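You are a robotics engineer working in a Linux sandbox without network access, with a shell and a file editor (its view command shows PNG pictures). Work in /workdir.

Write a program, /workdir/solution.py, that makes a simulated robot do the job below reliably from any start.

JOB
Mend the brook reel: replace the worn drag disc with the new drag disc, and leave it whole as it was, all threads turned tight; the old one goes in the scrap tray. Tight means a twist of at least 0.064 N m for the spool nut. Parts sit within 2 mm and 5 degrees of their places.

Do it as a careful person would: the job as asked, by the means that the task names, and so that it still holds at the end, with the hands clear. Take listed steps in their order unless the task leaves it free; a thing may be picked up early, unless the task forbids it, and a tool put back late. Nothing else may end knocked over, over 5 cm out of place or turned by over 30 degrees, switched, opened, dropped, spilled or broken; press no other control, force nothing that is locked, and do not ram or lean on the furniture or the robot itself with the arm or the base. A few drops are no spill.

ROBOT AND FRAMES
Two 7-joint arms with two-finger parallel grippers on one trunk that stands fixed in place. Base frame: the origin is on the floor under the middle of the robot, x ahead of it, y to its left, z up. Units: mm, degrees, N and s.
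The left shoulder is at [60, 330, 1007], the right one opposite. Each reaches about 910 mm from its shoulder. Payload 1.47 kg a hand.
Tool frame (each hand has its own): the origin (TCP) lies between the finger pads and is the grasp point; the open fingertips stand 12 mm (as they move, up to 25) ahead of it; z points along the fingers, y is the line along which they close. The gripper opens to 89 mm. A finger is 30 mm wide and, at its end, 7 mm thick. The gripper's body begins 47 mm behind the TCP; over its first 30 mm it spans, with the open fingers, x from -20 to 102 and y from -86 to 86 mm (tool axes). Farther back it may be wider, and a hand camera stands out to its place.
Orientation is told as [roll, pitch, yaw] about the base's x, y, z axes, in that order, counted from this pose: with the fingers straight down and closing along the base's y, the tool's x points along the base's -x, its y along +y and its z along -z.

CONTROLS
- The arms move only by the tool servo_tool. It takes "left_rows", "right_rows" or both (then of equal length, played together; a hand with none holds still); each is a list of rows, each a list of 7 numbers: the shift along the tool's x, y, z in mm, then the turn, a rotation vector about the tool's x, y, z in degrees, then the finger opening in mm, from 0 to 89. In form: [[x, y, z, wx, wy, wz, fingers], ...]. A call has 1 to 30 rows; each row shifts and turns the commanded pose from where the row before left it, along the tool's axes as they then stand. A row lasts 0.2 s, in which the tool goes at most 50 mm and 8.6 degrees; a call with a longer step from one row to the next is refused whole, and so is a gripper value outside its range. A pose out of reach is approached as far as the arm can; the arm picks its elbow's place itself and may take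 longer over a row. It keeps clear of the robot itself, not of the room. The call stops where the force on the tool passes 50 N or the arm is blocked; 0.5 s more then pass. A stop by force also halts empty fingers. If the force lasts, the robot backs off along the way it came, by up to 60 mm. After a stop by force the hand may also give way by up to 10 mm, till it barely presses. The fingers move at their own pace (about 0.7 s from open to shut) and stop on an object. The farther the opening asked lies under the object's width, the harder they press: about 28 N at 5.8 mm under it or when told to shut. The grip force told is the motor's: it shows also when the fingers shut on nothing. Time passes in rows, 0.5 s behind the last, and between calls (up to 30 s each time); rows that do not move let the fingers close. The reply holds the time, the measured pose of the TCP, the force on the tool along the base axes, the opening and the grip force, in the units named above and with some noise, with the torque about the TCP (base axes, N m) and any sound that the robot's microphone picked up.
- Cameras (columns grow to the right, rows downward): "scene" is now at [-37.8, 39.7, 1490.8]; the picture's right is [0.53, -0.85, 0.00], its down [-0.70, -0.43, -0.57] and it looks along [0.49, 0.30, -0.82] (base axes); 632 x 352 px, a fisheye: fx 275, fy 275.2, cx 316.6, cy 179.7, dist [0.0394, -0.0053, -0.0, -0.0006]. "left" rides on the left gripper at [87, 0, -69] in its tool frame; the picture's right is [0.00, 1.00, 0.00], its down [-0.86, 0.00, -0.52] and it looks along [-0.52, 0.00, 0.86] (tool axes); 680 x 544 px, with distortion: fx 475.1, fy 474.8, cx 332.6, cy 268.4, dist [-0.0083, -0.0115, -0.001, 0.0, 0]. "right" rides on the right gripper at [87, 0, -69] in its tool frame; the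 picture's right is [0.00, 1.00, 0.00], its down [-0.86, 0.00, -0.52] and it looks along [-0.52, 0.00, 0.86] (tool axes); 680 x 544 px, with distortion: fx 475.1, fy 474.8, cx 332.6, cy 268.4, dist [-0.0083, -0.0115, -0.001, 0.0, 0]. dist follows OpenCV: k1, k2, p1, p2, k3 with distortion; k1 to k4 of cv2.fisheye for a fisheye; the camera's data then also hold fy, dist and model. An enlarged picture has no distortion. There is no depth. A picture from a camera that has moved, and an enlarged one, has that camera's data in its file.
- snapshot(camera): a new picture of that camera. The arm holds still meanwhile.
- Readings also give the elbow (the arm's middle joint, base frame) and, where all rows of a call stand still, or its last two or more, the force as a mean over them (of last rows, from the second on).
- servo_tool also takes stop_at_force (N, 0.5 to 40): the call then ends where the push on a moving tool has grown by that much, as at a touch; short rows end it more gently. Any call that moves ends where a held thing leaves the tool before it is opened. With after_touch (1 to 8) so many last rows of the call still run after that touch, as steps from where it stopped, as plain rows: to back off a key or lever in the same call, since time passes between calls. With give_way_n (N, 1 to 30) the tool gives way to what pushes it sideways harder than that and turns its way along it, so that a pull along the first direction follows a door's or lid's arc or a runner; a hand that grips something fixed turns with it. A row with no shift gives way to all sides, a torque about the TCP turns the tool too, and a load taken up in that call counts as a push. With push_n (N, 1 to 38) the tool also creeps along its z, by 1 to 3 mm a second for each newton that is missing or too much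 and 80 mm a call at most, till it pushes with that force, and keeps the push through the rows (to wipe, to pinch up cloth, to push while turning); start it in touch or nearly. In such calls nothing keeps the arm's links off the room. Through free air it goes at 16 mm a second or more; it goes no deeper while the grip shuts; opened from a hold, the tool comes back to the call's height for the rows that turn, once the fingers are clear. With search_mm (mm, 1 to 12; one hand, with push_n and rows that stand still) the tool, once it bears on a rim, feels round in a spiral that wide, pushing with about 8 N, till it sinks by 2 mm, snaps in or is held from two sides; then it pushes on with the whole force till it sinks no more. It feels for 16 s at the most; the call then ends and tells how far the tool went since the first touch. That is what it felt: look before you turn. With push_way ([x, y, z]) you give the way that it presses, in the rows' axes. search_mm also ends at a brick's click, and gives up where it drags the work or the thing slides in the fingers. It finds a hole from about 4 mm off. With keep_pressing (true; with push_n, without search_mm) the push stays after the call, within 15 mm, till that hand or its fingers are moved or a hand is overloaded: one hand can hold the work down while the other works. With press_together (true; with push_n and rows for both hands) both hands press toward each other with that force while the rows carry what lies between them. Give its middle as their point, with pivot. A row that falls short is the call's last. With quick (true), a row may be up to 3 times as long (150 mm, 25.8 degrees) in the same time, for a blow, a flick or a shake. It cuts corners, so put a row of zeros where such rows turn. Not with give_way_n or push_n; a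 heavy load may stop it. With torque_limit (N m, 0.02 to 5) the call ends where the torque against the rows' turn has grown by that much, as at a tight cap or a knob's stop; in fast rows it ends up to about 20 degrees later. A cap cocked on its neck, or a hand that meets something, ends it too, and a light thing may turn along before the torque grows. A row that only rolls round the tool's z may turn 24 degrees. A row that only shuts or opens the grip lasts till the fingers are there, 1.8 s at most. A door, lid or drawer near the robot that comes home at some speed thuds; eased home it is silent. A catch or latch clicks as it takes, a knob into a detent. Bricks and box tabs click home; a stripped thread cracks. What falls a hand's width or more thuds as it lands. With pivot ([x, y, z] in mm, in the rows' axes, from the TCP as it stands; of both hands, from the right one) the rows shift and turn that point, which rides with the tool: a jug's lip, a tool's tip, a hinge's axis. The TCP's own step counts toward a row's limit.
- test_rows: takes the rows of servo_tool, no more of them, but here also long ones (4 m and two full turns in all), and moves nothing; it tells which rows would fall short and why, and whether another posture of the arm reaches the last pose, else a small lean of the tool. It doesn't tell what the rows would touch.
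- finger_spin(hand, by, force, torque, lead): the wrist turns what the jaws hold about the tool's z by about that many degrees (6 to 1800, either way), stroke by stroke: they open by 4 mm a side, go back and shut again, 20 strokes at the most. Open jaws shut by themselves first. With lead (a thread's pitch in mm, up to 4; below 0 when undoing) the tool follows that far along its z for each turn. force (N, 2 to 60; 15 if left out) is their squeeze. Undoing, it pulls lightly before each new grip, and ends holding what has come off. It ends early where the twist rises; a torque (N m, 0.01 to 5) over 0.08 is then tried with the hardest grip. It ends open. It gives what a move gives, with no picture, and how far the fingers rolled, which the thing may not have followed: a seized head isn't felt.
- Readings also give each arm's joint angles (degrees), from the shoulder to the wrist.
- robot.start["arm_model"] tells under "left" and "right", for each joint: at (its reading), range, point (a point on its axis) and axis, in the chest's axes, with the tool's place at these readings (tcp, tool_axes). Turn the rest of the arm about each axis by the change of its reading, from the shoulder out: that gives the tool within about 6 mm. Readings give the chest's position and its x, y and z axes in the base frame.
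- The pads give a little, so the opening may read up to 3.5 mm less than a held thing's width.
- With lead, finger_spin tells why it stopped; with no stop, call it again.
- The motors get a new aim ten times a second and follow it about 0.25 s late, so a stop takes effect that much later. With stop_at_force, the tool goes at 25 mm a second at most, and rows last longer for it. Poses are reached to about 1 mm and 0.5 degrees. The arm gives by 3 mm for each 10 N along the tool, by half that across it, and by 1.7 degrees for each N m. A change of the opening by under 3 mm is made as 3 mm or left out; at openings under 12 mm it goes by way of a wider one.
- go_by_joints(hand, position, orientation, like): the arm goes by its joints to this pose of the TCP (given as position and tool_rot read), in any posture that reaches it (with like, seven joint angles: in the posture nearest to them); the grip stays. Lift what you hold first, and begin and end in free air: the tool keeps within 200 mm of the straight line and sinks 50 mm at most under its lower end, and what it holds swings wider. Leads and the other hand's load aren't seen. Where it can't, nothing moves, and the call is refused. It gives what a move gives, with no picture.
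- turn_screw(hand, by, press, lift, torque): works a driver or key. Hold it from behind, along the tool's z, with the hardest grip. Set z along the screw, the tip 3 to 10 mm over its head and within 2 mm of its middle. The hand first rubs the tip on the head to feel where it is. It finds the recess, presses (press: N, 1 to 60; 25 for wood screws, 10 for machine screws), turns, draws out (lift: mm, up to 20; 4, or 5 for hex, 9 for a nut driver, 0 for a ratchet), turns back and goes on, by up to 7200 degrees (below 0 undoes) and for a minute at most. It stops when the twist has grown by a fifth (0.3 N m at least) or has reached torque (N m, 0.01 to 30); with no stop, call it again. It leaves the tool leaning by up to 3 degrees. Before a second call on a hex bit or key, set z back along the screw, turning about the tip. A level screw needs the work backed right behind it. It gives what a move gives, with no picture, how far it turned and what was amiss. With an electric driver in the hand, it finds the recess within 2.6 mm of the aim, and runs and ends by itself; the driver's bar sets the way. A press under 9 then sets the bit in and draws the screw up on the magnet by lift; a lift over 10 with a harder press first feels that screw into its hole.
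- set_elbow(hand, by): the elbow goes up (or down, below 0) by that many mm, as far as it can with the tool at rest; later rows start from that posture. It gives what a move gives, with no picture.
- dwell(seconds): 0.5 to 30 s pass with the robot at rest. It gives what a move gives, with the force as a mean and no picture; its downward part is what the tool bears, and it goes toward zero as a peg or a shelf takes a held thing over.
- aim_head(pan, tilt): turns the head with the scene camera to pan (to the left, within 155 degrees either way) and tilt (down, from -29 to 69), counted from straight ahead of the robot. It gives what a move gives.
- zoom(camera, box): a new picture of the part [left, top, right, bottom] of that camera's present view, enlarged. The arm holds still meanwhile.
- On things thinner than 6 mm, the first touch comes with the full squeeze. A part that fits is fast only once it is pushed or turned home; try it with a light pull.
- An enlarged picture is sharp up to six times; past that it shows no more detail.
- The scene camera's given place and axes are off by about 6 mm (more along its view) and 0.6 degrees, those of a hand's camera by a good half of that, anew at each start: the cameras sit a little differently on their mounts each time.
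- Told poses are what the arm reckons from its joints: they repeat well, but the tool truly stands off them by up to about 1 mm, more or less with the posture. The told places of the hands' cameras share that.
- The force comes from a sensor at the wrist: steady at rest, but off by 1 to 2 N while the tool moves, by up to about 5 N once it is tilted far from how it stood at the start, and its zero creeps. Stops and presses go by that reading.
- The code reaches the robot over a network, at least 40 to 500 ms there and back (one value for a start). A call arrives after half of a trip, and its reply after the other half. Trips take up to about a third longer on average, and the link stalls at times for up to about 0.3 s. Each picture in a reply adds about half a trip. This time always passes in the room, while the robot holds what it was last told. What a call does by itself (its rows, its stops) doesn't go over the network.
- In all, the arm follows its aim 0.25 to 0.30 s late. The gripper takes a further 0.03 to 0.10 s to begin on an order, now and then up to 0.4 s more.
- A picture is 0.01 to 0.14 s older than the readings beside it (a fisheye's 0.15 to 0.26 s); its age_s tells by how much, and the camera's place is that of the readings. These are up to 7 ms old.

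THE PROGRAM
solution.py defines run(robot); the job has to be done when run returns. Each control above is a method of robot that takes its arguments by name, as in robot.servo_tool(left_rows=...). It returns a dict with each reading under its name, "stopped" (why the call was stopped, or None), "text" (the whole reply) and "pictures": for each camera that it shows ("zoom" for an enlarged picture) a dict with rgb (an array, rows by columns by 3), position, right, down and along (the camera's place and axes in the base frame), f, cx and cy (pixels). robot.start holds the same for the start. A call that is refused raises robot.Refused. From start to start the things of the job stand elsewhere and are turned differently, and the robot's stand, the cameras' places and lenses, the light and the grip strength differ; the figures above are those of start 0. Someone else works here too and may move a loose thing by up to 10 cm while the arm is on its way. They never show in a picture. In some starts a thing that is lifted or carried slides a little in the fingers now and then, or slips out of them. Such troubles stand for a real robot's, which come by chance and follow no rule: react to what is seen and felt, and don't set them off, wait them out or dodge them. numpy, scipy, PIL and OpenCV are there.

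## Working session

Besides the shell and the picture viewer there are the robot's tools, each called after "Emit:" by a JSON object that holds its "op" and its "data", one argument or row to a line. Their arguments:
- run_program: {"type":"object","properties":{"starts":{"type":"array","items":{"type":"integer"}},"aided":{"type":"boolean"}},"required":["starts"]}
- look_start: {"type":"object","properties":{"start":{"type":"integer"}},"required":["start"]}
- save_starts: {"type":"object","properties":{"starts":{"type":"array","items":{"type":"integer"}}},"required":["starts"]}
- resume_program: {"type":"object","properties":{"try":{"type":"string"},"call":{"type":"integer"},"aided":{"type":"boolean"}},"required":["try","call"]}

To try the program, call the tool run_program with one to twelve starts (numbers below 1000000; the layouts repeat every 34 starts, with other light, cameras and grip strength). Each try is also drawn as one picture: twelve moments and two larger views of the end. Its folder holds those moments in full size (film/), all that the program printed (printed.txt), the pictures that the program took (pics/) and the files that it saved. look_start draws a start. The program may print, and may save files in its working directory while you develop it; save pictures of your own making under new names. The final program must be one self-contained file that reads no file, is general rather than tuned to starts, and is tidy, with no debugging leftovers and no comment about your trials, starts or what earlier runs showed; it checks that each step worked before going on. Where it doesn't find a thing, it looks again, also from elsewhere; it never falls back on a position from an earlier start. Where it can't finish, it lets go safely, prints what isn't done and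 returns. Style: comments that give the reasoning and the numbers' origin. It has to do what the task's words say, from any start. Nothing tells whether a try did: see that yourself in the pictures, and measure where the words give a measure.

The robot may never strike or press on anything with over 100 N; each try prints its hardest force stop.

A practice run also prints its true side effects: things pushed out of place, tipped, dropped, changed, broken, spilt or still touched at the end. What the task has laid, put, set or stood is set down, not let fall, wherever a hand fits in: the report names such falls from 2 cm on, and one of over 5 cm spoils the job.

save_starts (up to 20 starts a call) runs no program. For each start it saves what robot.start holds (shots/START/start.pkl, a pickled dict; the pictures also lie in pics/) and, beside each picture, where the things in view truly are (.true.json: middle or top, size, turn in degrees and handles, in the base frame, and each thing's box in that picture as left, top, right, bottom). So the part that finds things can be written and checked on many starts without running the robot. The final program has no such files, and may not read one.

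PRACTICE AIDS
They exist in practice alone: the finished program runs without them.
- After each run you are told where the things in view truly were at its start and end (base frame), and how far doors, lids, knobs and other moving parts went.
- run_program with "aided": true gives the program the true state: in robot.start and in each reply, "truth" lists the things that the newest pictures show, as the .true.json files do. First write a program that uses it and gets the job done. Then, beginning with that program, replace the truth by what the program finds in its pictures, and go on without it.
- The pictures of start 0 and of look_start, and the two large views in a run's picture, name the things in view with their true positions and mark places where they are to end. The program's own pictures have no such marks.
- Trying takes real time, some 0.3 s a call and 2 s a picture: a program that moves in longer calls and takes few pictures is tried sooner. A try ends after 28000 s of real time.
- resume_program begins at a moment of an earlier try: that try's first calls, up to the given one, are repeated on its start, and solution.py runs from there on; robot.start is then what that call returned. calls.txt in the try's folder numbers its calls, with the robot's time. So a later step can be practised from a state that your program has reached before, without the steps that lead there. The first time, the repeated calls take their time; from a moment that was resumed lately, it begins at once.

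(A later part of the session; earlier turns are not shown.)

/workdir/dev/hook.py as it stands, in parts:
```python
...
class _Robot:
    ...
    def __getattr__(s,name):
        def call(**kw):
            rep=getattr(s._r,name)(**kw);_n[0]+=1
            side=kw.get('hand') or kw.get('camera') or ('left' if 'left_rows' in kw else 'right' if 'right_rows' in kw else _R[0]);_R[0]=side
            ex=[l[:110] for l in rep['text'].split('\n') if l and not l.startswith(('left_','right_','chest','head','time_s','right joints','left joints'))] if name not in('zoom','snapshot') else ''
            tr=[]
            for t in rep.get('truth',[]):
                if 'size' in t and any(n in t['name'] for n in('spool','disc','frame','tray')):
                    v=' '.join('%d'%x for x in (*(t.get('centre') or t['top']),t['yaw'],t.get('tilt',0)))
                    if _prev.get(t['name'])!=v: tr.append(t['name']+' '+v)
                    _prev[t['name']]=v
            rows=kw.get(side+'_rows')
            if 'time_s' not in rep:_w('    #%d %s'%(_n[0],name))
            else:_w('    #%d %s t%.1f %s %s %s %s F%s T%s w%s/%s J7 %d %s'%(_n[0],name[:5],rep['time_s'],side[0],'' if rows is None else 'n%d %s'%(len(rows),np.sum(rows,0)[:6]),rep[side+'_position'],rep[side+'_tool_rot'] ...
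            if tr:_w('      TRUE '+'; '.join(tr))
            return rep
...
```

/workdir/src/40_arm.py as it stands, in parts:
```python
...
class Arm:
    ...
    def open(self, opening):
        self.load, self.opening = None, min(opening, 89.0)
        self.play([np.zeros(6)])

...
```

```bash
cd /workdir; grep -v '^    #' runs/016_start1/log.txt | grep -v -E '^(> (study|clear_of|seated|locate |release|grip_yaw|carry|reach_round|twist|bring)|< (locate |carry))' | cut -c1-170 | head -230
```

```text
> prepare 
> find_reel 
      TRUE new drag disc 637 -114 734 142 0; reel spool 710 45 759 -130 0; spool nut 710 45 775 -90 0; scrap tray 733 200 734 -91 0; scrap tray 733 200 741 -91 0
      TRUE scrap tray 733 200 734 -91 0; scrap tray 733 200 741 -91 0
      TRUE scrap tray 733 200 734 -91 0; reel frame 716 45 754 -90 0; scrap tray 733 200 741 -91 0
      TRUE scrap tray 733 200 734 -91 0; scrap tray 733 200 741 -91 0
< fit spool P(703.5 43.6 766.0 y-130.0 t0.0) = [P(705.7 43.1 763.1 y-130.1 t0.0) 0.87]
< fit spool P(677.6 47.5 766.0 y76.0 t0.0) = [P(683.5 47.1 755.2 y78.0 t0.0) 0.23]
      TRUE scrap tray 733 200 734 -91 0; scrap tray 733 200 741 -91 0
      TRUE scrap tray 733 200 734 -91 0; scrap tray 733 200 741 -91 0
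< fit spool P(706.4 42.6 763.1 y-130.0 t0.0) = [P(705.4 42.2 764.5 y-130.1 t0.0) 0.87]
< fit spool P(689.3 43.5 763.1 y-20.0 t0.0) = [P(691.2 43.7 760.1 y-22.3 t0.0) 0.18]
< fit spool P(691.7 24.9 763.1 y50.0 t0.0) = [P(690.6 24.3 764.0 y49.9 t0.0) 0.25]
      TRUE scrap tray 733 200 734 -91 0; scrap tray 733 200 741 -91 0
      TRUE scrap tray 733 200 734 -91 0; scrap tray 733 200 741 -91 0
< fit spool P(706.1 42.3 763.1 y-130.0 t0.0) = [P(705.4 42.3 764.2 y-130.0 t0.0) 0.89]
< fit spool P(720.5 60.6 763.1 y52.0 t0.0) = [P(720.6 60.2 763.9 y50.0 t0.0) 0.24]
< fit spool P(691.7 23.7 763.1 y20.0 t0.0) = [P(693.9 22.4 758.5 y18.7 t0.0) 0.15]
< fit spool P(705.5 42.3 764.2 y-130.1 t0.0) = [P(705.4 42.3 764.3 y-130.0 t0.0) 0.88]
< fit spool P(705.4 42.3 764.3 y-130.0 t0.0) = [P(705.4 42.3 764.3 y-130.0 t0.2) 0.88]
< study  = P(705.4 42.3 764.3 y-130.0 t0.0)
> calibrate_cameras 
> sight_spool left [P(705.4 42.3 819.3 y170.0 t180.0) P(675.9 47.5 839.3 y170.0 t180.0) P(705.4 42.3 854.3 y170.0 t180.0) P(705.4 42.3 854.3 y-150.0 t180.0) P(705.4 42.3 
      TRUE scrap tray 733 200 734 -91 0; scrap tray 733 200 741 -91 0
      TRUE scrap tray 733 200 734 -91 0; scrap tray 733 200 741 -91 0
< fit spool P(705.7 42.5 764.3 y-130.0 t0.0) True True = [P(705.3 42.2 764.5 y-130.0 t0.4) 0.85]
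      TRUE scrap tray 733 200 734 -91 0; scrap tray 733 200 741 -91 0
      TRUE scrap tray 733 200 734 -91 0; scrap tray 733 200 741 -91 0
< fit spool P(705.7 42.5 764.3 y-130.0 t0.0) True True = [P(705.3 42.3 764.5 y-130.0 t0.3) 0.85]
      TRUE scrap tray 733 200 734 -91 0; scrap tray 733 200 741 -91 0
      TRUE scrap tray 733 200 734 -91 0; scrap tray 733 200 741 -91 0
< fit spool P(705.4 42.5 764.3 y-130.0 t0.0) True True = [P(705.3 42.4 764.5 y-130.0 t0.3) 0.89]
      TRUE scrap tray 733 200 734 -91 0; scrap tray 733 200 741 -91 0
      TRUE scrap tray 733 200 734 -91 0; scrap tray 733 200 741 -91 0
< fit spool P(706.9 40.1 764.3 y-130.0 t0.0) True True = [P(707.2 40.0 764.4 y-130.0 t0.5) 0.89]
      TRUE scrap tray 733 200 734 -91 0; scrap tray 733 200 741 -91 0
      TRUE scrap tray 733 200 734 -91 0; scrap tray 733 200 741 -91 0
< fit spool P(710.2 38.9 764.3 y-130.0 t0.0) True True = [P(710.4 38.9 764.2 y-129.9 t0.6) 0.89]
      TRUE scrap tray 733 200 734 -91 0; scrap tray 733 200 741 -91 0
      TRUE scrap tray 733 200 734 -91 0; scrap tray 733 200 741 -91 0
< fit spool P(710.5 39.2 764.3 y-130.0 t0.0) True True = [P(710.9 39.4 764.1 y-130.0 t0.6) 0.85]
      TRUE scrap tray 733 200 734 -91 0; scrap tray 733 200 741 -91 0
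      TRUE scrap tray 733 200 734 -91 0; scrap tray 733 200 741 -91 0
< fit spool P(707.2 39.8 764.3 y-130.0 t0.0) True True = [P(707.3 39.9 764.2 y-129.9 t0.5) 0.85]
< sight_spool  = [[V P(705.3 42.2 764.5 y-130.0 t0.4)] [V P(705.3 42.3 764.5 y-130.0 t0.3)] [V P(705.3 42.4 764.5 y-130.0 t0.3)] [V P(707.2 40.0 764.4 y-130.0 t0.5)] [V P
< calibrate [2.7 2.9 2.5] [-1.9 -1.9 -2.7] P(709.9 43.7 764.3 y-129.8 t0.0) 0.089
> feel_height 
      TRUE scrap tray 733 200 734 -91 0; scrap tray 733 200 741 -91 0
      TRUE scrap tray 733 200 734 -91 0; reel frame 717 45 754 -90 0; scrap tray 733 200 741 -91 0
      TRUE scrap tray 733 200 734 -91 0; scrap tray 733 200 741 -91 0
      TRUE scrap tray 733 200 734 -91 0; scrap tray 733 200 741 -91 0
      TRUE scrap tray 733 200 734 -91 0; scrap tray 733 200 741 -91 0
< calibrate [2.7 4.  0.7] [-2.  -1.9 -2.9] P(709.9 43.7 766.4 y-129.8 t0.0) 0.088
< foot_direction [709.9  43.7 735.4] = -179.51
> sight_spool right [P(659.4 14.7 916.4 y-164.1 t180.0) P(678.4 -3.2 866.4 y-164.1 t180.0) P(653.4 40.1 866.4 y-164.1 t180.0)]
      TRUE scrap tray 733 200 734 -91 0; scrap tray 733 200 741 -91 0
      TRUE scrap tray 733 200 734 -91 0; scrap tray 733 200 741 -91 0
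      TRUE scrap tray 733 200 734 -91 0; scrap tray 733 200 741 -91 0
      TRUE scrap tray 733 200 734 -91 0; scrap tray 733 200 741 -91 0
< fit spool P(705.9 41.0 766.4 y-130.0 t0.0) True True = [P(707.7 41.8 763.4 y-130.4 t0.7) 0.89]
      TRUE scrap tray 733 200 734 -91 0; scrap tray 733 200 741 -91 0
      TRUE scrap tray 733 200 734 -91 0; scrap tray 733 200 741 -91 0
< fit spool P(706.5 40.7 766.4 y-130.0 t0.0) True True = [P(708.4 41.9 763.3 y-130.4 t0.7) 0.82]
      TRUE scrap tray 733 200 734 -91 0; scrap tray 733 200 741 -91 0
      TRUE scrap tray 733 200 734 -91 0; scrap tray 733 200 741 -91 0
< fit spool P(705.6 41.3 766.4 y-130.0 t0.0) True True = [P(708.0 41.7 763.6 y-130.4 t0.6) 0.84]
< sight_spool  = [[V P(707.7 41.8 763.4 y-130.4 t0.7)] [V P(708.4 41.9 763.3 y-130.4 t0.7)] [V P(708.0 41.7 763.6 y-130.4 t0.6)]]
< calibrate [ 1.   1.2 -0.9] [-5.7  0.8 -3.3] P(709.9 43.7 766.4 y-129.8 t0.0) 0.096
> locate_tray 
      TRUE scrap tray 733 200 734 -91 0; scrap tray 733 200 741 -91 0
      TRUE scrap tray 733 200 734 -91 0; scrap tray 733 200 741 -91 0
      TRUE scrap tray 733 200 734 -91 0; scrap tray 733 200 741 -91 0
      TRUE scrap tray 733 200 734 -91 0; scrap tray 733 200 741 -91 0
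< find_tray [699.9  43.7 730.4] 280 = P(732.6 201.0 734.4 y90.0 t0.0)
< locate_tray  = P(732.6 201.0 734.4 y90.0 t0.0)
      TRUE scrap tray 733 200 734 -91 0; scrap tray 733 200 741 -91 0
      TRUE scrap tray 733 200 734 -91 0; scrap tray 733 200 741 -91 0
< fit new P(637.8 -115.4 738.4 y0.0 t0.0) = [P(636.0 -113.1 741.6 y0.0 t0.0) 1.00]
< fit new P(773.3 165.3 738.4 y0.0 t0.0) = [P(508.8 89.0 1014.5 y0.0 t0.0) 0.00]
< fit new P(739.6 11.9 738.4 y0.0 t0.0) = [P(742.4 11.3 734.7 y0.0 t0.0) 0.34]
      TRUE scrap tray 733 200 734 -91 0; scrap tray 733 200 741 -91 0
      TRUE scrap tray 733 200 734 -91 0; scrap tray 733 200 741 -91 0
      TRUE scrap tray 733 200 734 -91 0; scrap tray 733 200 741 -91 0
< fit new P(634.8 -115.5 741.6 y0.0 t0.0) = [P(634.4 -115.5 742.1 y0.0 t0.0) 0.82]
< fit new P(618.3 -114.6 741.6 y0.0 t0.0) = [P(614.5 -117.7 749.0 y0.0 t0.0) 0.12]
< fit new P(626.1 -115.2 741.6 y0.0 t0.0) = [P(626.4 -116.7 745.7 y0.0 t0.0) 0.12]
      TRUE scrap tray 733 200 734 -91 0; scrap tray 733 200 741 -91 0
      TRUE scrap tray 733 200 734 -91 0; scrap tray 733 200 741 -91 0
< fit new P(634.2 -114.3 741.6 y0.0 t0.0) = [P(633.8 -114.3 742.3 y0.0 t0.0) 0.76]
< fit new P(625.8 -114.0 741.6 y0.0 t0.0) = [P(632.6 -114.0 744.0 y0.0 t0.0) 0.60]
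< fit new P(618.0 -111.0 741.6 y0.0 t0.0) = [P(617.4 -111.9 742.4 y0.0 t0.0) 0.11]
< fit new P(636.1 -114.7 738.6 y0.0 t0.0) = [P(636.0 -114.7 739.3 y0.0 t0.0) 0.80]
< fit new P(636.0 -114.7 739.3 y0.0 t0.0) = [P(636.0 -114.7 739.3 y0.0 t0.4) 0.81]
< study  = P(636.0 -114.7 739.3 y0.0 t0.0)
> to_side new P(636.0 -114.7 739.3 y0.0 t0.0) right
> to_mat new P(636.0 -114.7 739.3 y0.0 t0.0) right left
> free_place new [ 636.  -114.7  739.3] right left
      TRUE scrap tray 733 200 734 -91 0; scrap tray 733 200 741 -91 0
      TRUE scrap tray 733 200 734 -91 0; scrap tray 733 200 741 -91 0
< free_place  = [592.  -86.6 730.4]
> pick right new P(636.0 -114.7 739.3 y0.0 t0.0)
< grip_yaw  = 6.50
      TRUE scrap tray 733 200 734 -91 0; scrap tray 733 200 741 -91 0
      TRUE scrap tray 733 200 734 -91 0; scrap tray 733 200 741 -91 0
      TRUE scrap tray 733 200 734 -91 0; scrap tray 733 200 741 -91 0
      TRUE scrap tray 733 200 734 -91 0; scrap tray 733 200 741 -91 0
      TRUE scrap tray 733 200 734 -91 0; scrap tray 733 200 741 -91 0
      TRUE new drag disc 637 -115 734 142 0; scrap tray 733 200 734 -91 0; scrap tray 733 200 741 -91 0
      TRUE scrap tray 733 200 734 -91 0; scrap tray 733 200 741 -91 0
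< fit new P(635.3 -114.6 739.1 y-0.0 t0.0) = [P(635.1 -115.7 739.1 y-0.0 t0.0) 0.99]
< pick  = [6.50 0.00]
> put_down right [592.  -86.6 730.4] A
      TRUE new drag disc 637 -115 760 142 0; scrap tray 733 200 734 -91 0; scrap tray 733 200 741 -91 0
      TRUE new drag disc 592 -85 760 147 0; scrap tray 733 200 734 -91 0; scrap tray 733 200 741 -91 0
      TRUE new drag disc 594 -85 739 146 0; scrap tray 733 200 734 -91 0; scrap tray 733 200 741 -91 0
      TRUE new drag disc 593 -85 734 147 0; scrap tray 733 200 734 -91 0; scrap tray 733 200 741 -91 0
      TRUE scrap tray 733 200 734 -91 0; scrap tray 733 200 741 -91 0
      TRUE scrap tray 733 200 734 -91 0; scrap tray 733 200 741 -91 0
      TRUE scrap tray 733 200 734 -91 0; scrap tray 733 200 741 -91 0
      TRUE scrap tray 733 200 734 -91 0; scrap tray 733 200 741 -91 0
      TRUE scrap tray 733 200 734 -91 0; scrap tray 733 200 741 -91 0
      TRUE scrap tray 733 200 734 -91 0; scrap tray 733 200 741 -91 0
< fit new P(592.1 -86.9 738.4 y0.0 t0.0) = [P(589.9 -86.5 741.8 y0.0 t0.0) 0.78]
< fit new P(575.6 -84.8 738.4 y0.0 t0.0) = [P(567.5 -83.3 752.8 y0.0 t0.0) 0.10]
< fit new P(583.7 -85.4 738.4 y0.0 t0.0) = [P(589.1 -86.4 743.0 y0.0 t0.0) 0.76]
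      TRUE scrap tray 733 200 734 -91 0; scrap tray 733 200 741 -91 0
      TRUE scrap tray 733 200 734 -91 0; scrap tray 733 200 741 -91 0
< fit new P(593.0 -87.2 738.4 y0.0 t0.0) = [P(591.3 -85.3 742.2 y0.0 t0.0) 0.78]
< fit new P(589.7 -80.3 738.4 y0.0 t0.0) = [P(590.7 -84.7 743.5 y0.0 t0.0) 0.78]
< fit new P(576.2 -86.9 738.4 y0.0 t0.0) = [P(576.8 -88.7 735.6 y0.0 t0.0) 0.13]
< fit new P(592.8 -87.0 737.5 y0.0 t0.0) = [P(591.9 -86.8 739.0 y0.0 t0.0) 0.57]
< fit new P(591.9 -86.8 739.0 y0.0 t0.0) = [P(592.5 -86.7 739.2 y-0.1 t4.9) 0.64]
< study  = P(591.9 -86.8 739.0 y0.0 t0.0)
      TRUE scrap tray 733 200 734 -91 0; scrap tray 733 200 741 -91 0
      TRUE scrap tray 733 200 734 -91 0; scrap tray 733 200 741 -91 0
< fit nut P(710.3 43.5 784.4 y0.0 t0.0) = [P(711.1 43.6 783.2 y0.0 t0.0) 1.00]
< fit nut P(700.4 42.9 784.4 y0.0 t0.0) = [P(700.2 42.8 785.0 y0.0 t0.0) 0.46]
< fit nut P(716.6 49.8 784.4 y0.0 t0.0) = [P(707.9 47.9 796.0 y0.0 t0.0) 0.25]
      TRUE scrap tray 733 200 734 -91 0; scrap tray 733 200 741 -91 0
      TRUE scrap tray 733 200 734 -91 0; scrap tray 733 200 741 -91 0
< fit nut P(710.9 43.5 784.4 y0.0 t0.0) = [P(711.3 43.4 783.5 y0.0 t0.0) 1.00]
< fit nut P(703.4 48.3 784.4 y0.0 t0.0) = [P(703.3 48.3 784.7 y0.0 t0.0) 0.37]
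< fit nut P(710.0 39.3 784.4 y0.0 t0.0) = [P(705.9 43.1 792.3 y0.0 t0.0) 0.00]
< fit nut P(711.1 43.5 783.5 y0.0 t0.0) = [P(711.2 43.4 783.5 y0.0 t0.0) 0.71]
< fit nut P(711.2 43.4 783.5 y0.0 t0.0) = [P(711.1 43.5 783.5 y0.0 t2.2) 0.73]
< study  = P(711.2 43.4 783.5 y0.0 t0.0)
< clear_of_reel  = False
> to_side nut P(711.2 43.4 783.5 y0.0 t0.0) left
> to_mat nut P(711.2 43.4 783.5 y0.0 t0.0) left left
> free_place nut [711.2  43.4 783.5] left left
      TRUE scrap tray 733 200 734 -91 0; scrap tray 733 200 741 -91 0
      TRUE scrap tray 733 200 734 -91 0; scrap tray 733 200 741 -91 0
< free_place  = [636.   43.3 730.4]
> pick left nut P(711.2 43.4 783.5 y0.0 t0.0)
> unscrew 
      TRUE scrap tray 733 200 734 -91 0; scrap tray 733 200 741 -91 0
      TRUE scrap tray 733 200 734 -91 0; scrap tray 733 200 741 -91 0
      TRUE scrap tray 733 200 734 -91 0; scrap tray 733 200 741 -91 0
      TRUE scrap tray 733 200 734 -91 0; scrap tray 733 200 741 -91 0
      TRUE scrap tray 733 200 734 -91 0; scrap tray 733 200 741 -91 0
      TRUE scrap tray 733 200 734 -91 0; scrap tray 733 200 741 -91 0
      TRUE spool nut 710 44 775 -90 0; scrap tray 733 200 734 -91 0; reel frame 717 44 754 -90 0; scrap tray 733 200 741 -91 0
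      TRUE reel spool 709 45 759 -129 0; spool nut 709 45 775 -2 0; scrap tray 733 200 734 -91 0; reel frame 716 45 754 -89 0; scrap tray 733 200 741 -91 0
      TRUE reel spool 710 45 759 -129 0; spool nut 710 45 775 -2 0; scrap tray 733 200 734 -91 0; scrap tray 733 200 741 -91 0
      TRUE scrap tray 733 200 734 -91 0; scrap tray 733 200 741 -91 0
      TRUE scrap tray 733 200 734 -91 0; reel frame 716 45 754 -90 0; scrap tray 733 200 741 -91 0
      TRUE reel spool 709 45 759 -129 0; spool nut 709 45 776 88 0; scrap tray 733 200 734 -91 0; reel frame 716 45 754 -89 0; scrap tray 733 200 741 -91 0
      TRUE spool nut 709 45 775 88 0; scrap tray 733 200 734 -91 0; scrap tray 733 200 741 -91 0
      TRUE scrap tray 733 200 734 -91 0; scrap tray 733 200 741 -91 0
      TRUE spool nut 709 45 776 88 0; scrap tray 733 200 734 -91 0; scrap tray 733 200 741 -91 0
      TRUE reel spool 710 44 759 -128 0; spool nut 710 44 776 178 0; scrap tray 733 200 734 -91 0; scrap tray 733 200 741 -91 0
      TRUE scrap tray 733 200 734 -91 0; scrap tray 733 200 741 -91 0
      TRUE scrap tray 733 200 734 -91 0; scrap tray 733 200 741 -91 0
      TRUE scrap tray 733 200 734 -91 0; scrap tray 733 200 741 -91 0
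      TRUE spool nut 710 44 776 -92 0; scrap tray 733 200 734 -91 0; scrap tray 733 200 741 -91 0
      TRUE scrap tray 733 200 734 -91 0; scrap tray 733 200 741 -91 0
      TRUE scrap tray 733 200 734 -91 0; scrap tray 733 200 741 -91 0
      TRUE scrap tray 733 200 734 -91 0; scrap tray 733 200 741 -91 0
      TRUE scrap tray 733 200 734 -91 0; scrap tray 733 200 741 -91 0
      TRUE scrap tray 733 200 734 -91 0; scrap tray 733 200 741 -91 0
      TRUE scrap tray 733 200 734 -91 0; scrap tray 733 200 741 -91 0
      TRUE spool nut 709 44 776 -2 0; scrap tray 733 200 734 -91 0; reel frame 716 44 754 -89 0; scrap tray 733 200 741 -91 0
      TRUE reel spool 709 44 759 -128 0; scrap tray 733 200 734 -91 0; scrap tray 733 200 741 -91 0
      TRUE scrap tray 733 200 734 -91 0; scrap tray 733 200 741 -91 0
      TRUE reel spool 710 44 759 -128 0; spool nut 710 44 776 -3 0; scrap tray 733 200 734 -91 0; reel frame 716 45 754 -89 0; scrap tray 733 200 741 -91 0
      TRUE spool nut 710 44 776 87 0; scrap tray 733 200 734 -91 0; reel frame 716 44 754 -89 0; scrap tray 733 200 741 -91 0
      TRUE scrap tray 733 200 734 -91 0; scrap tray 733 200 741 -91 0
      TRUE scrap tray 733 200 734 -91 0; scrap tray 733 200 741 -91 0
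      TRUE spool nut 710 45 776 87 0; scrap tray 733 200 734 -91 0; reel frame 716 45 754 -89 0; scrap tray 733 200 741 -91 0
      TRUE spool nut 710 44 776 177 0; scrap tray 733 200 734 -91 0; reel frame 716 44 754 -89 0; scrap tray 733 200 741 -91 0
      TRUE scrap tray 733 200 734 -91 0; scrap tray 733 200 741 -91 0
      TRUE scrap tray 733 200 734 -91 0; scrap tray 733 200 741 -91 0
      TRUE scrap tray 733 200 734 -91 0; scrap tray 733 200 741 -91 0
      TRUE spool nut 710 44 777 -93 0; scrap tray 733 200 734 -91 0; scrap tray 733 200 741 -91 0
      TRUE scrap tray 733 200 734 -91 0; scrap tray 733 200 741 -91 0
      TRUE scrap tray 733 200 734 -91 0; scrap tray 733 200 741 -91 0
      TRUE spool nut 710 45 777 -93 0; scrap tray 733 200 734 -91 0; reel frame 716 45 754 -89 0; scrap tray 733 200 741 -91 0
      TRUE reel spool 709 44 759 -128 0; spool nut 709 44 777 -3 0; scrap tray 733 200 734 -91 0; reel frame 716 44 754 -89 0; scrap tray 733 200 741 -91 0
      TRUE scrap tray 733 200 734 -91 0; scrap tray 733 200 741 -91 0
      TRUE scrap tray 733 200 734 -91 0; scrap tray 733 200 741 -91 0
      TRUE scrap tray 733 200 734 -91 0; scrap tray 733 200 741 -91 0
      TRUE reel spool 710 44 759 -128 0; spool nut 710 44 777 -4 0; scrap tray 733 200 734 -91 0; scrap tray 733 200 741 -91 0
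      TRUE reel spool 710 44 759 -127 0; spool nut 710 44 777 86 0; scrap tray 733 200 734 -91 0; scrap tray 733 200 741 -91 0
      TRUE reel spool 710 44 759 -128 0; scrap tray 733 200 734 -91 0; scrap tray 733 200 741 -91 0
      TRUE scrap tray 733 200 734 -91 0; scrap tray 733 200 741 -91 0
      TRUE reel spool 710 44 760 -128 1; spool nut 710 44 777 86 1; scrap tray 733 200 734 -91 0; reel frame 716 44 754 -89 1; scrap tray 733 200 741 -91 0
      TRUE reel spool 710 44 760 -127 1; spool nut 710 44 777 176 1; scrap tray 733 200 734 -91 0; scrap tray 733 200 741 -91 0
      TRUE reel spool 711 44 759 -128 0; spool nut 711 44 777 176 0; scrap tray 733 200 734 -91 0; reel frame 717 44 754 -89 0; scrap tray 733 200 741 -91 0
      TRUE scrap tray 733 200 734 -91 0; scrap tray 733 200 741 -91 0
      TRUE scrap tray 733 200 734 -91 0; scrap tray 733 200 741 -91 0
      TRUE reel spool 710 44 759 -127 0; spool nut 710 44 777 -95 0; scrap tray 733 200 734 -91 0; reel frame 716 45 754 -89 0; scrap tray 733 200 741 -91 0
      TRUE scrap tray 733 200 734 -91 0; scrap tray 733 200 741 -91 0
      TRUE scrap tray 733 200 734 -91 0; scrap tray 733 200 741 -91 0
      TRUE spool nut 710 44 777 -95 1; scrap tray 733 200 734 -91 0; reel frame 717 44 754 -89 0; scrap tray 733 200 741 -91 0
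      TRUE reel spool 710 44 759 -127 1; spool nut 710 44 778 -5 1; scrap tray 733 200 734 -91 0; reel frame 716 44 754 -89 1; scrap tray 733 200 741 -91 0
      TRUE reel spool 710 44 759 -127 0; spool nut 710 44 777 -5 0; scrap tray 733 200 734 -91 0; reel frame 717 45 754 -89 0; scrap tray 733 200 741 -91 0
      TRUE scrap tray 733 200 734 -91 0; scrap tray 733 200 741 -91 0
      TRUE spool nut 710 44 778 -5 0; scrap tray 733 200 734 -91 0; reel frame 717 44 754 -89 0; scrap tray 733 200 741 -91 0
      TRUE spool nut 710 44 778 85 0; scrap tray 733 200 734 -91 0; scrap tray 733 200 741 -91 0
      TRUE scrap tray 733 200 734 -91 0; scrap tray 733 200 741 -91 0
      TRUE scrap tray 733 200 734 -91 0; scrap tray 733 200 741 -91 0
      TRUE spool nut 710 44 778 85 1; scrap tray 733 200 734 -91 0; scrap tray 733 200 741 -91 0
      TRUE spool nut 710 44 778 176 0; scrap tray 733 200 734 -91 0; scrap tray 733 200 741 -91 0
      TRUE scrap tray 733 200 734 -91 0; scrap tray 733 200 741 -91 0
      TRUE scrap tray 733 200 734 -91 0; scrap tray 733 200 741 -91 0
      TRUE reel spool 710 44 759 -127 1; spool nut 710 44 778 175 1; scrap tray 733 200 734 -91 0; reel frame 717 44 754 -89 1; scrap tray 733 200 741 -91 0
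      TRUE reel spool 710 44 759 -127 0; spool nut 710 44 778 -94 0; scrap tray 733 200 734 -91 0; reel frame 716 44 754 -89 0; scrap tray 733 200 741 -91 0
      TRUE scrap tray 733 200 734 -91 0; scrap tray 733 200 741 -91 0
      TRUE scrap tray 733 200 734 -91 0; scrap tray 733 200 741 -91 0
      TRUE spool nut 710 44 778 -95 1; scrap tray 733 200 734 -91 0; scrap tray 733 200 741 -91 0
```

View /workdir/runs/016_start1/film.png

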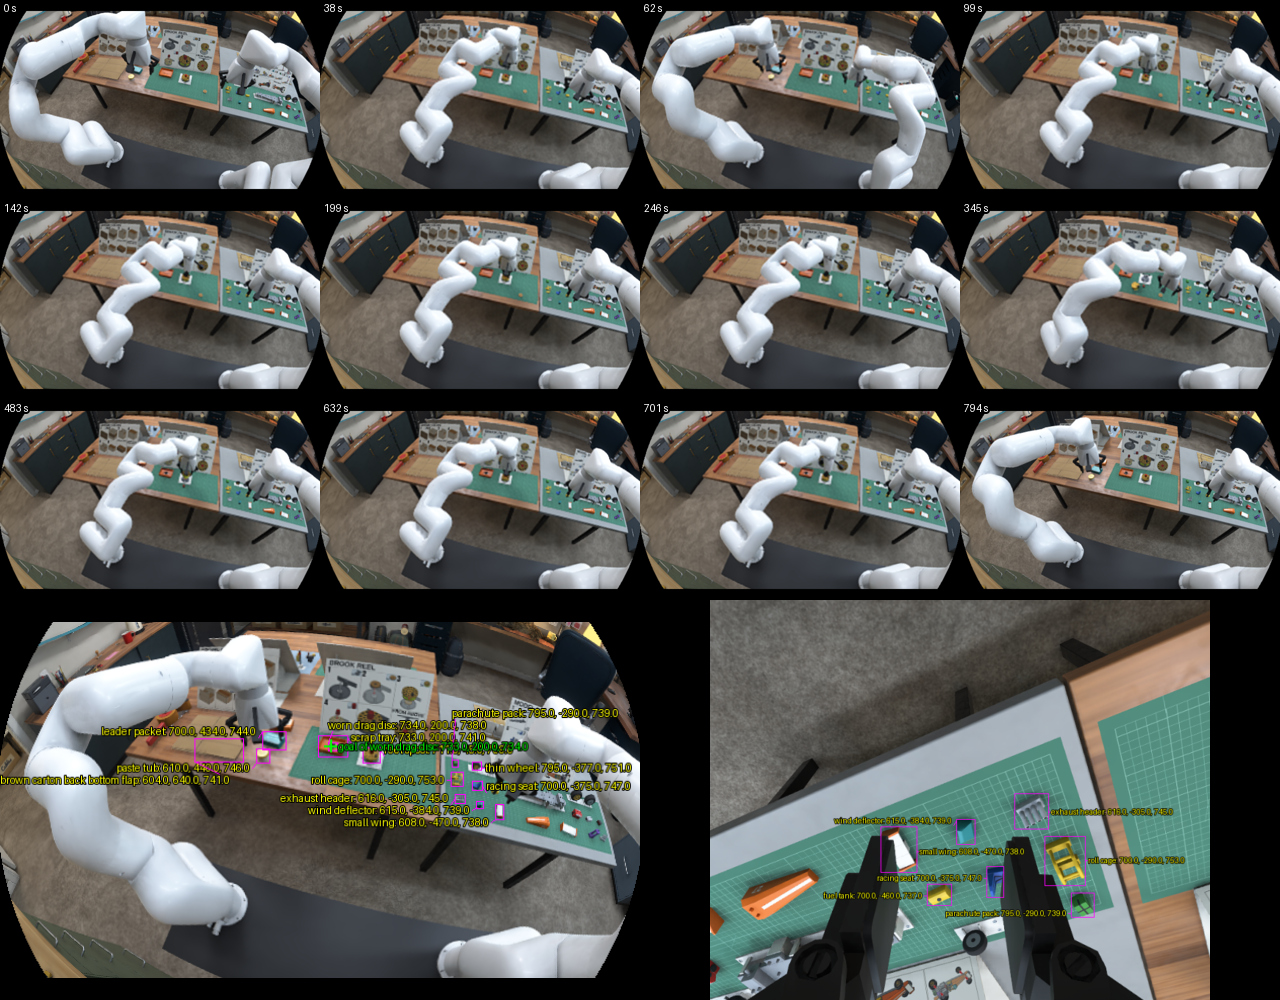

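```bash
cd /workdir; cat > dev/lg.py <<'E'
import sys,re
# usage: lg.py run from to [level]   level 0: steps only, 1: + fits, 2: + calls
f=sys.argv[1];f=f if '/' in f else f'runs/{f}/log.txt'
a,b=int(sys.argv[2]),int(sys.argv[3]);lv=int(sys.argv[4]) if len(sys.argv)>4 else 0
n=0;t=''
for l in open(f):
    l=l.rstrip()
    m=re.match(r'    #(\d+) \w+( t[\d.]+)?',l)
    if m:n=int(m[1]);t=m[2] or t
    if not a<=n<=b:continue
    if m:
        if lv<2:continue
        l=re.sub(r'\.0\b|,|(?<=\[) +','',l.strip());l=re.sub(' +',' ',l).replace('stopped in row','STOP').replace('the force on the tool changed by as much as was asked','force')
        l=re.sub(r'servo |J7 -?\d+','',l)[:190]
    elif 'TRUE' in l:
        l=re.sub(r'scrap tray[^;]*(; |$)','',l.strip()) if 'tray' not in sys.argv else l.strip()
        l=l.replace('drag disc ','').replace('reel ','').replace('spool nut','nut')
        if len(l)<8 or lv<2:continue
    elif l.startswith('< fit'):
        if lv<1:continue
    elif re.match(r'> (study|clear_of|seated|locate |release|grip_yaw|carry|reach_round|twist|sight_spool|in_tray|to_side|free_place|locate_tray)|< (locate |carry|sight_spool|find_tray|pick)',l):continue
    else:l=f'{n}{t} '+l[:150]
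    print(l)
E
sed -i "s/if _prev.get(t\['name'\])!=v: tr/key=t['name']+str('top' in t)\n                    if _prev.get(key)!=v: tr/; s/_prev\[t\['name'\]\]=v/_prev[key]=v/" dev/hook.py
python3 dev/lg.py 016_start1 190 700 0; ls -l --time-style=full-iso runs/016_start1/pics | awk '{print $7,$9}' | sed -n '2p;20p;60p;100p;$p'; ls runs/016_start1/pics/*.png | wc -l
```

```text
192 t246.5 < unscrew  = 90.49
192 t246.5 > put_down left [636.   43.3 730.4] A
203 t261.9 < study  = P(637.1 42.2 747.0 y0.0 t0.0)
203 t261.9 < clear_of_reel  = True
203 t261.9 > bring spool to_side clear_of_reel
207 t265.4 < study  = P(710.4 43.2 765.1 y-125.7 t0.0)
207 t265.4 < clear_of_reel  = False
207 t265.4 > to_mat spool P(710.4 43.2 765.1 y-125.7 t0.0) left left
209 t267.3 < free_place  = [617.8 100.9 730.4]
209 t267.3 > pick left spool P(710.4 43.2 765.1 y-125.7 t0.0)
209 t267.3 < grip_yaw  = 0.49
219 t278.3 > put_down left [617.8 100.9 730.4] A
230 t293.5 < study  = P(617.4 101.2 755.2 y-134.7 t0.0)
230 t293.5 < clear_of_reel  = True
230 t293.5 > bring worn to_tray in_tray
240 t305.4 < study  = P(708.7 43.0 751.8 y0.0 t0.0)
240 t305.4 < in_tray  = False
240 t305.4 > to_tray worn P(708.7 43.0 751.8 y0.0 t0.0) left
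242 t307.4 < locate_tray  = P(734.1 200.0 734.4 y90.0 t0.0)
242 t307.4 > pick left worn P(708.7 43.0 751.8 y0.0 t0.0)
242 t307.4 < grip_yaw  = 0.49
250 t318.2 > put_down left [734.1 200.  734.4] A
261 t334.3 < study  = P(734.0 198.8 742.4 y0.0 t0.0)
263 t336.1 < locate_tray  = P(734.1 200.5 734.4 y90.0 t0.0)
263 t336.1 < in_tray  = True
263 t336.1 > bring new to_spindle seated
267 t340.8 < study  = P(592.3 -86.7 739.6 y0.0 t0.0)
267 t340.8 < seated  = False
267 t340.8 > to_spindle new P(592.3 -86.7 739.6 y0.0 t0.0) left
267 t340.8 > sight_spindle
273 t345.9 < study  = P(593.1 -86.8 738.3 y0.0 t0.0)
273 t345.9 > pick left new P(593.1 -86.8 738.3 y0.0 t0.0)
273 t345.9 < grip_yaw  = -24.01
286 t359.4 > thread_on left 20.00 A
288 t364.7 > check_grasp left
302 t381.4 < study  = P(710.4 42.9 749.9 y0.0 t0.0)
302 t381.4 < seated  = True
302 t381.4 > bring spool to_spindle seated
306 t384.4 < study  = P(617.5 101.4 755.2 y-134.7 t0.0)
306 t384.4 < seated  = False
306 t384.4 > to_spindle spool P(617.5 101.4 755.2 y-134.7 t0.0) left
306 t384.4 > sight_spindle
312 t388.9 < study  = P(618.2 101.2 754.3 y-134.7 t0.0)
312 t388.9 > pick left spool P(618.2 101.2 754.3 y-134.7 t0.0)
312 t388.9 < grip_yaw  = -4.39
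318 t396.3 > thread_on left 36.00 A
320 t400.7 > check_grasp left
327 t411.1 > check_grasp left
331 t419.1 > check_grasp left
335 t425.6 > check_grasp left
340 t431.6 > check_grasp left
348 t442.1 > check_grasp left
356 t450.8 ! thread_on Mishap('the spool does not go onto the spindle')
356 t450.8 ! to_spindle Mishap('the spool does not go onto the spindle')
356 t450.8 > recover the spool does not go onto the spindle
356 t450.8 > let_go left
364 t463.3 < study  = P(618.0 100.2 754.1 y-132.8 t0.0)
364 t463.3 < seated  = False
364 t463.3 > to_spindle spool P(618.0 100.2 754.1 y-132.8 t0.0) left
364 t463.3 > sight_spindle
370 t469.7 < study  = P(617.3 100.2 755.4 y-132.8 t0.0)
370 t469.7 > pick left spool P(617.3 100.2 755.4 y-132.8 t0.0)
370 t469.7 < grip_yaw  = -2.51
376 t478.7 > thread_on left 36.00 A
378 t483.1 > check_grasp left
391 t498.3 < study  = P(710.5 43.7 765.4 y-130.6 t0.0)
391 t498.3 < seated  = True
391 t498.3 > bring nut to_spindle <lambda>
395 t502.0 < study  = P(636.2 42.1 748.7 y0.0 t0.0)
395 t502.0 > to_spindle nut P(636.2 42.1 748.7 y0.0 t0.0) left
395 t502.0 > sight_spindle
401 t507.6 < study  = P(636.3 41.9 748.3 y0.0 t0.0)
401 t507.6 > pick left nut P(636.3 41.9 748.3 y0.0 t0.0)
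401 t507.6 < grip_yaw  = 2.44
409 t517.1 > thread_on left 60.30 A
411 t522.3 > check_grasp left
415 t526.5 > screw_down
531 t712.9 < twist  = -0.01
536 t718.2 < twist  = 0.05
540 t722.3 < twist  = 0.05
544 t726.4 < twist  = 0.05
548 t730.6 < twist  = 0.06
552 t734.8 < twist  = 0.07
556 t738.9 < twist  = 0.08
560 t743.0 < twist  = 0.08
564 t747.3 < twist  = 0.11
568 t751.4 < twist  = 0.08
572 t755.5 < twist  = 0.10
576 t759.6 < twist  = 0.11
580 t763.8 < twist  = 0.08
584 t768.1 < twist  = 0.04
588 t772.2 < twist  = 0.05
592 t776.4 < twist  = 0.09
596 t780.5 < twist  = 0.10
600 t784.7 < twist  = 0.13
606 t790.3 < study  = P(712.2 44.0 784.4 y0.0 t0.0)
606 t790.3 < seated  = True
606 t790.3 > let_go left
608 t793.8 > let_go right
00:00:00.000000000 000_left.json
00:00:00.000000000 019_zoom.json
00:00:00.000000000 234_zoom.json
00:00:00.000000000 309_zoom.json
00:00:00.000000000 659_zoom.png
85
```

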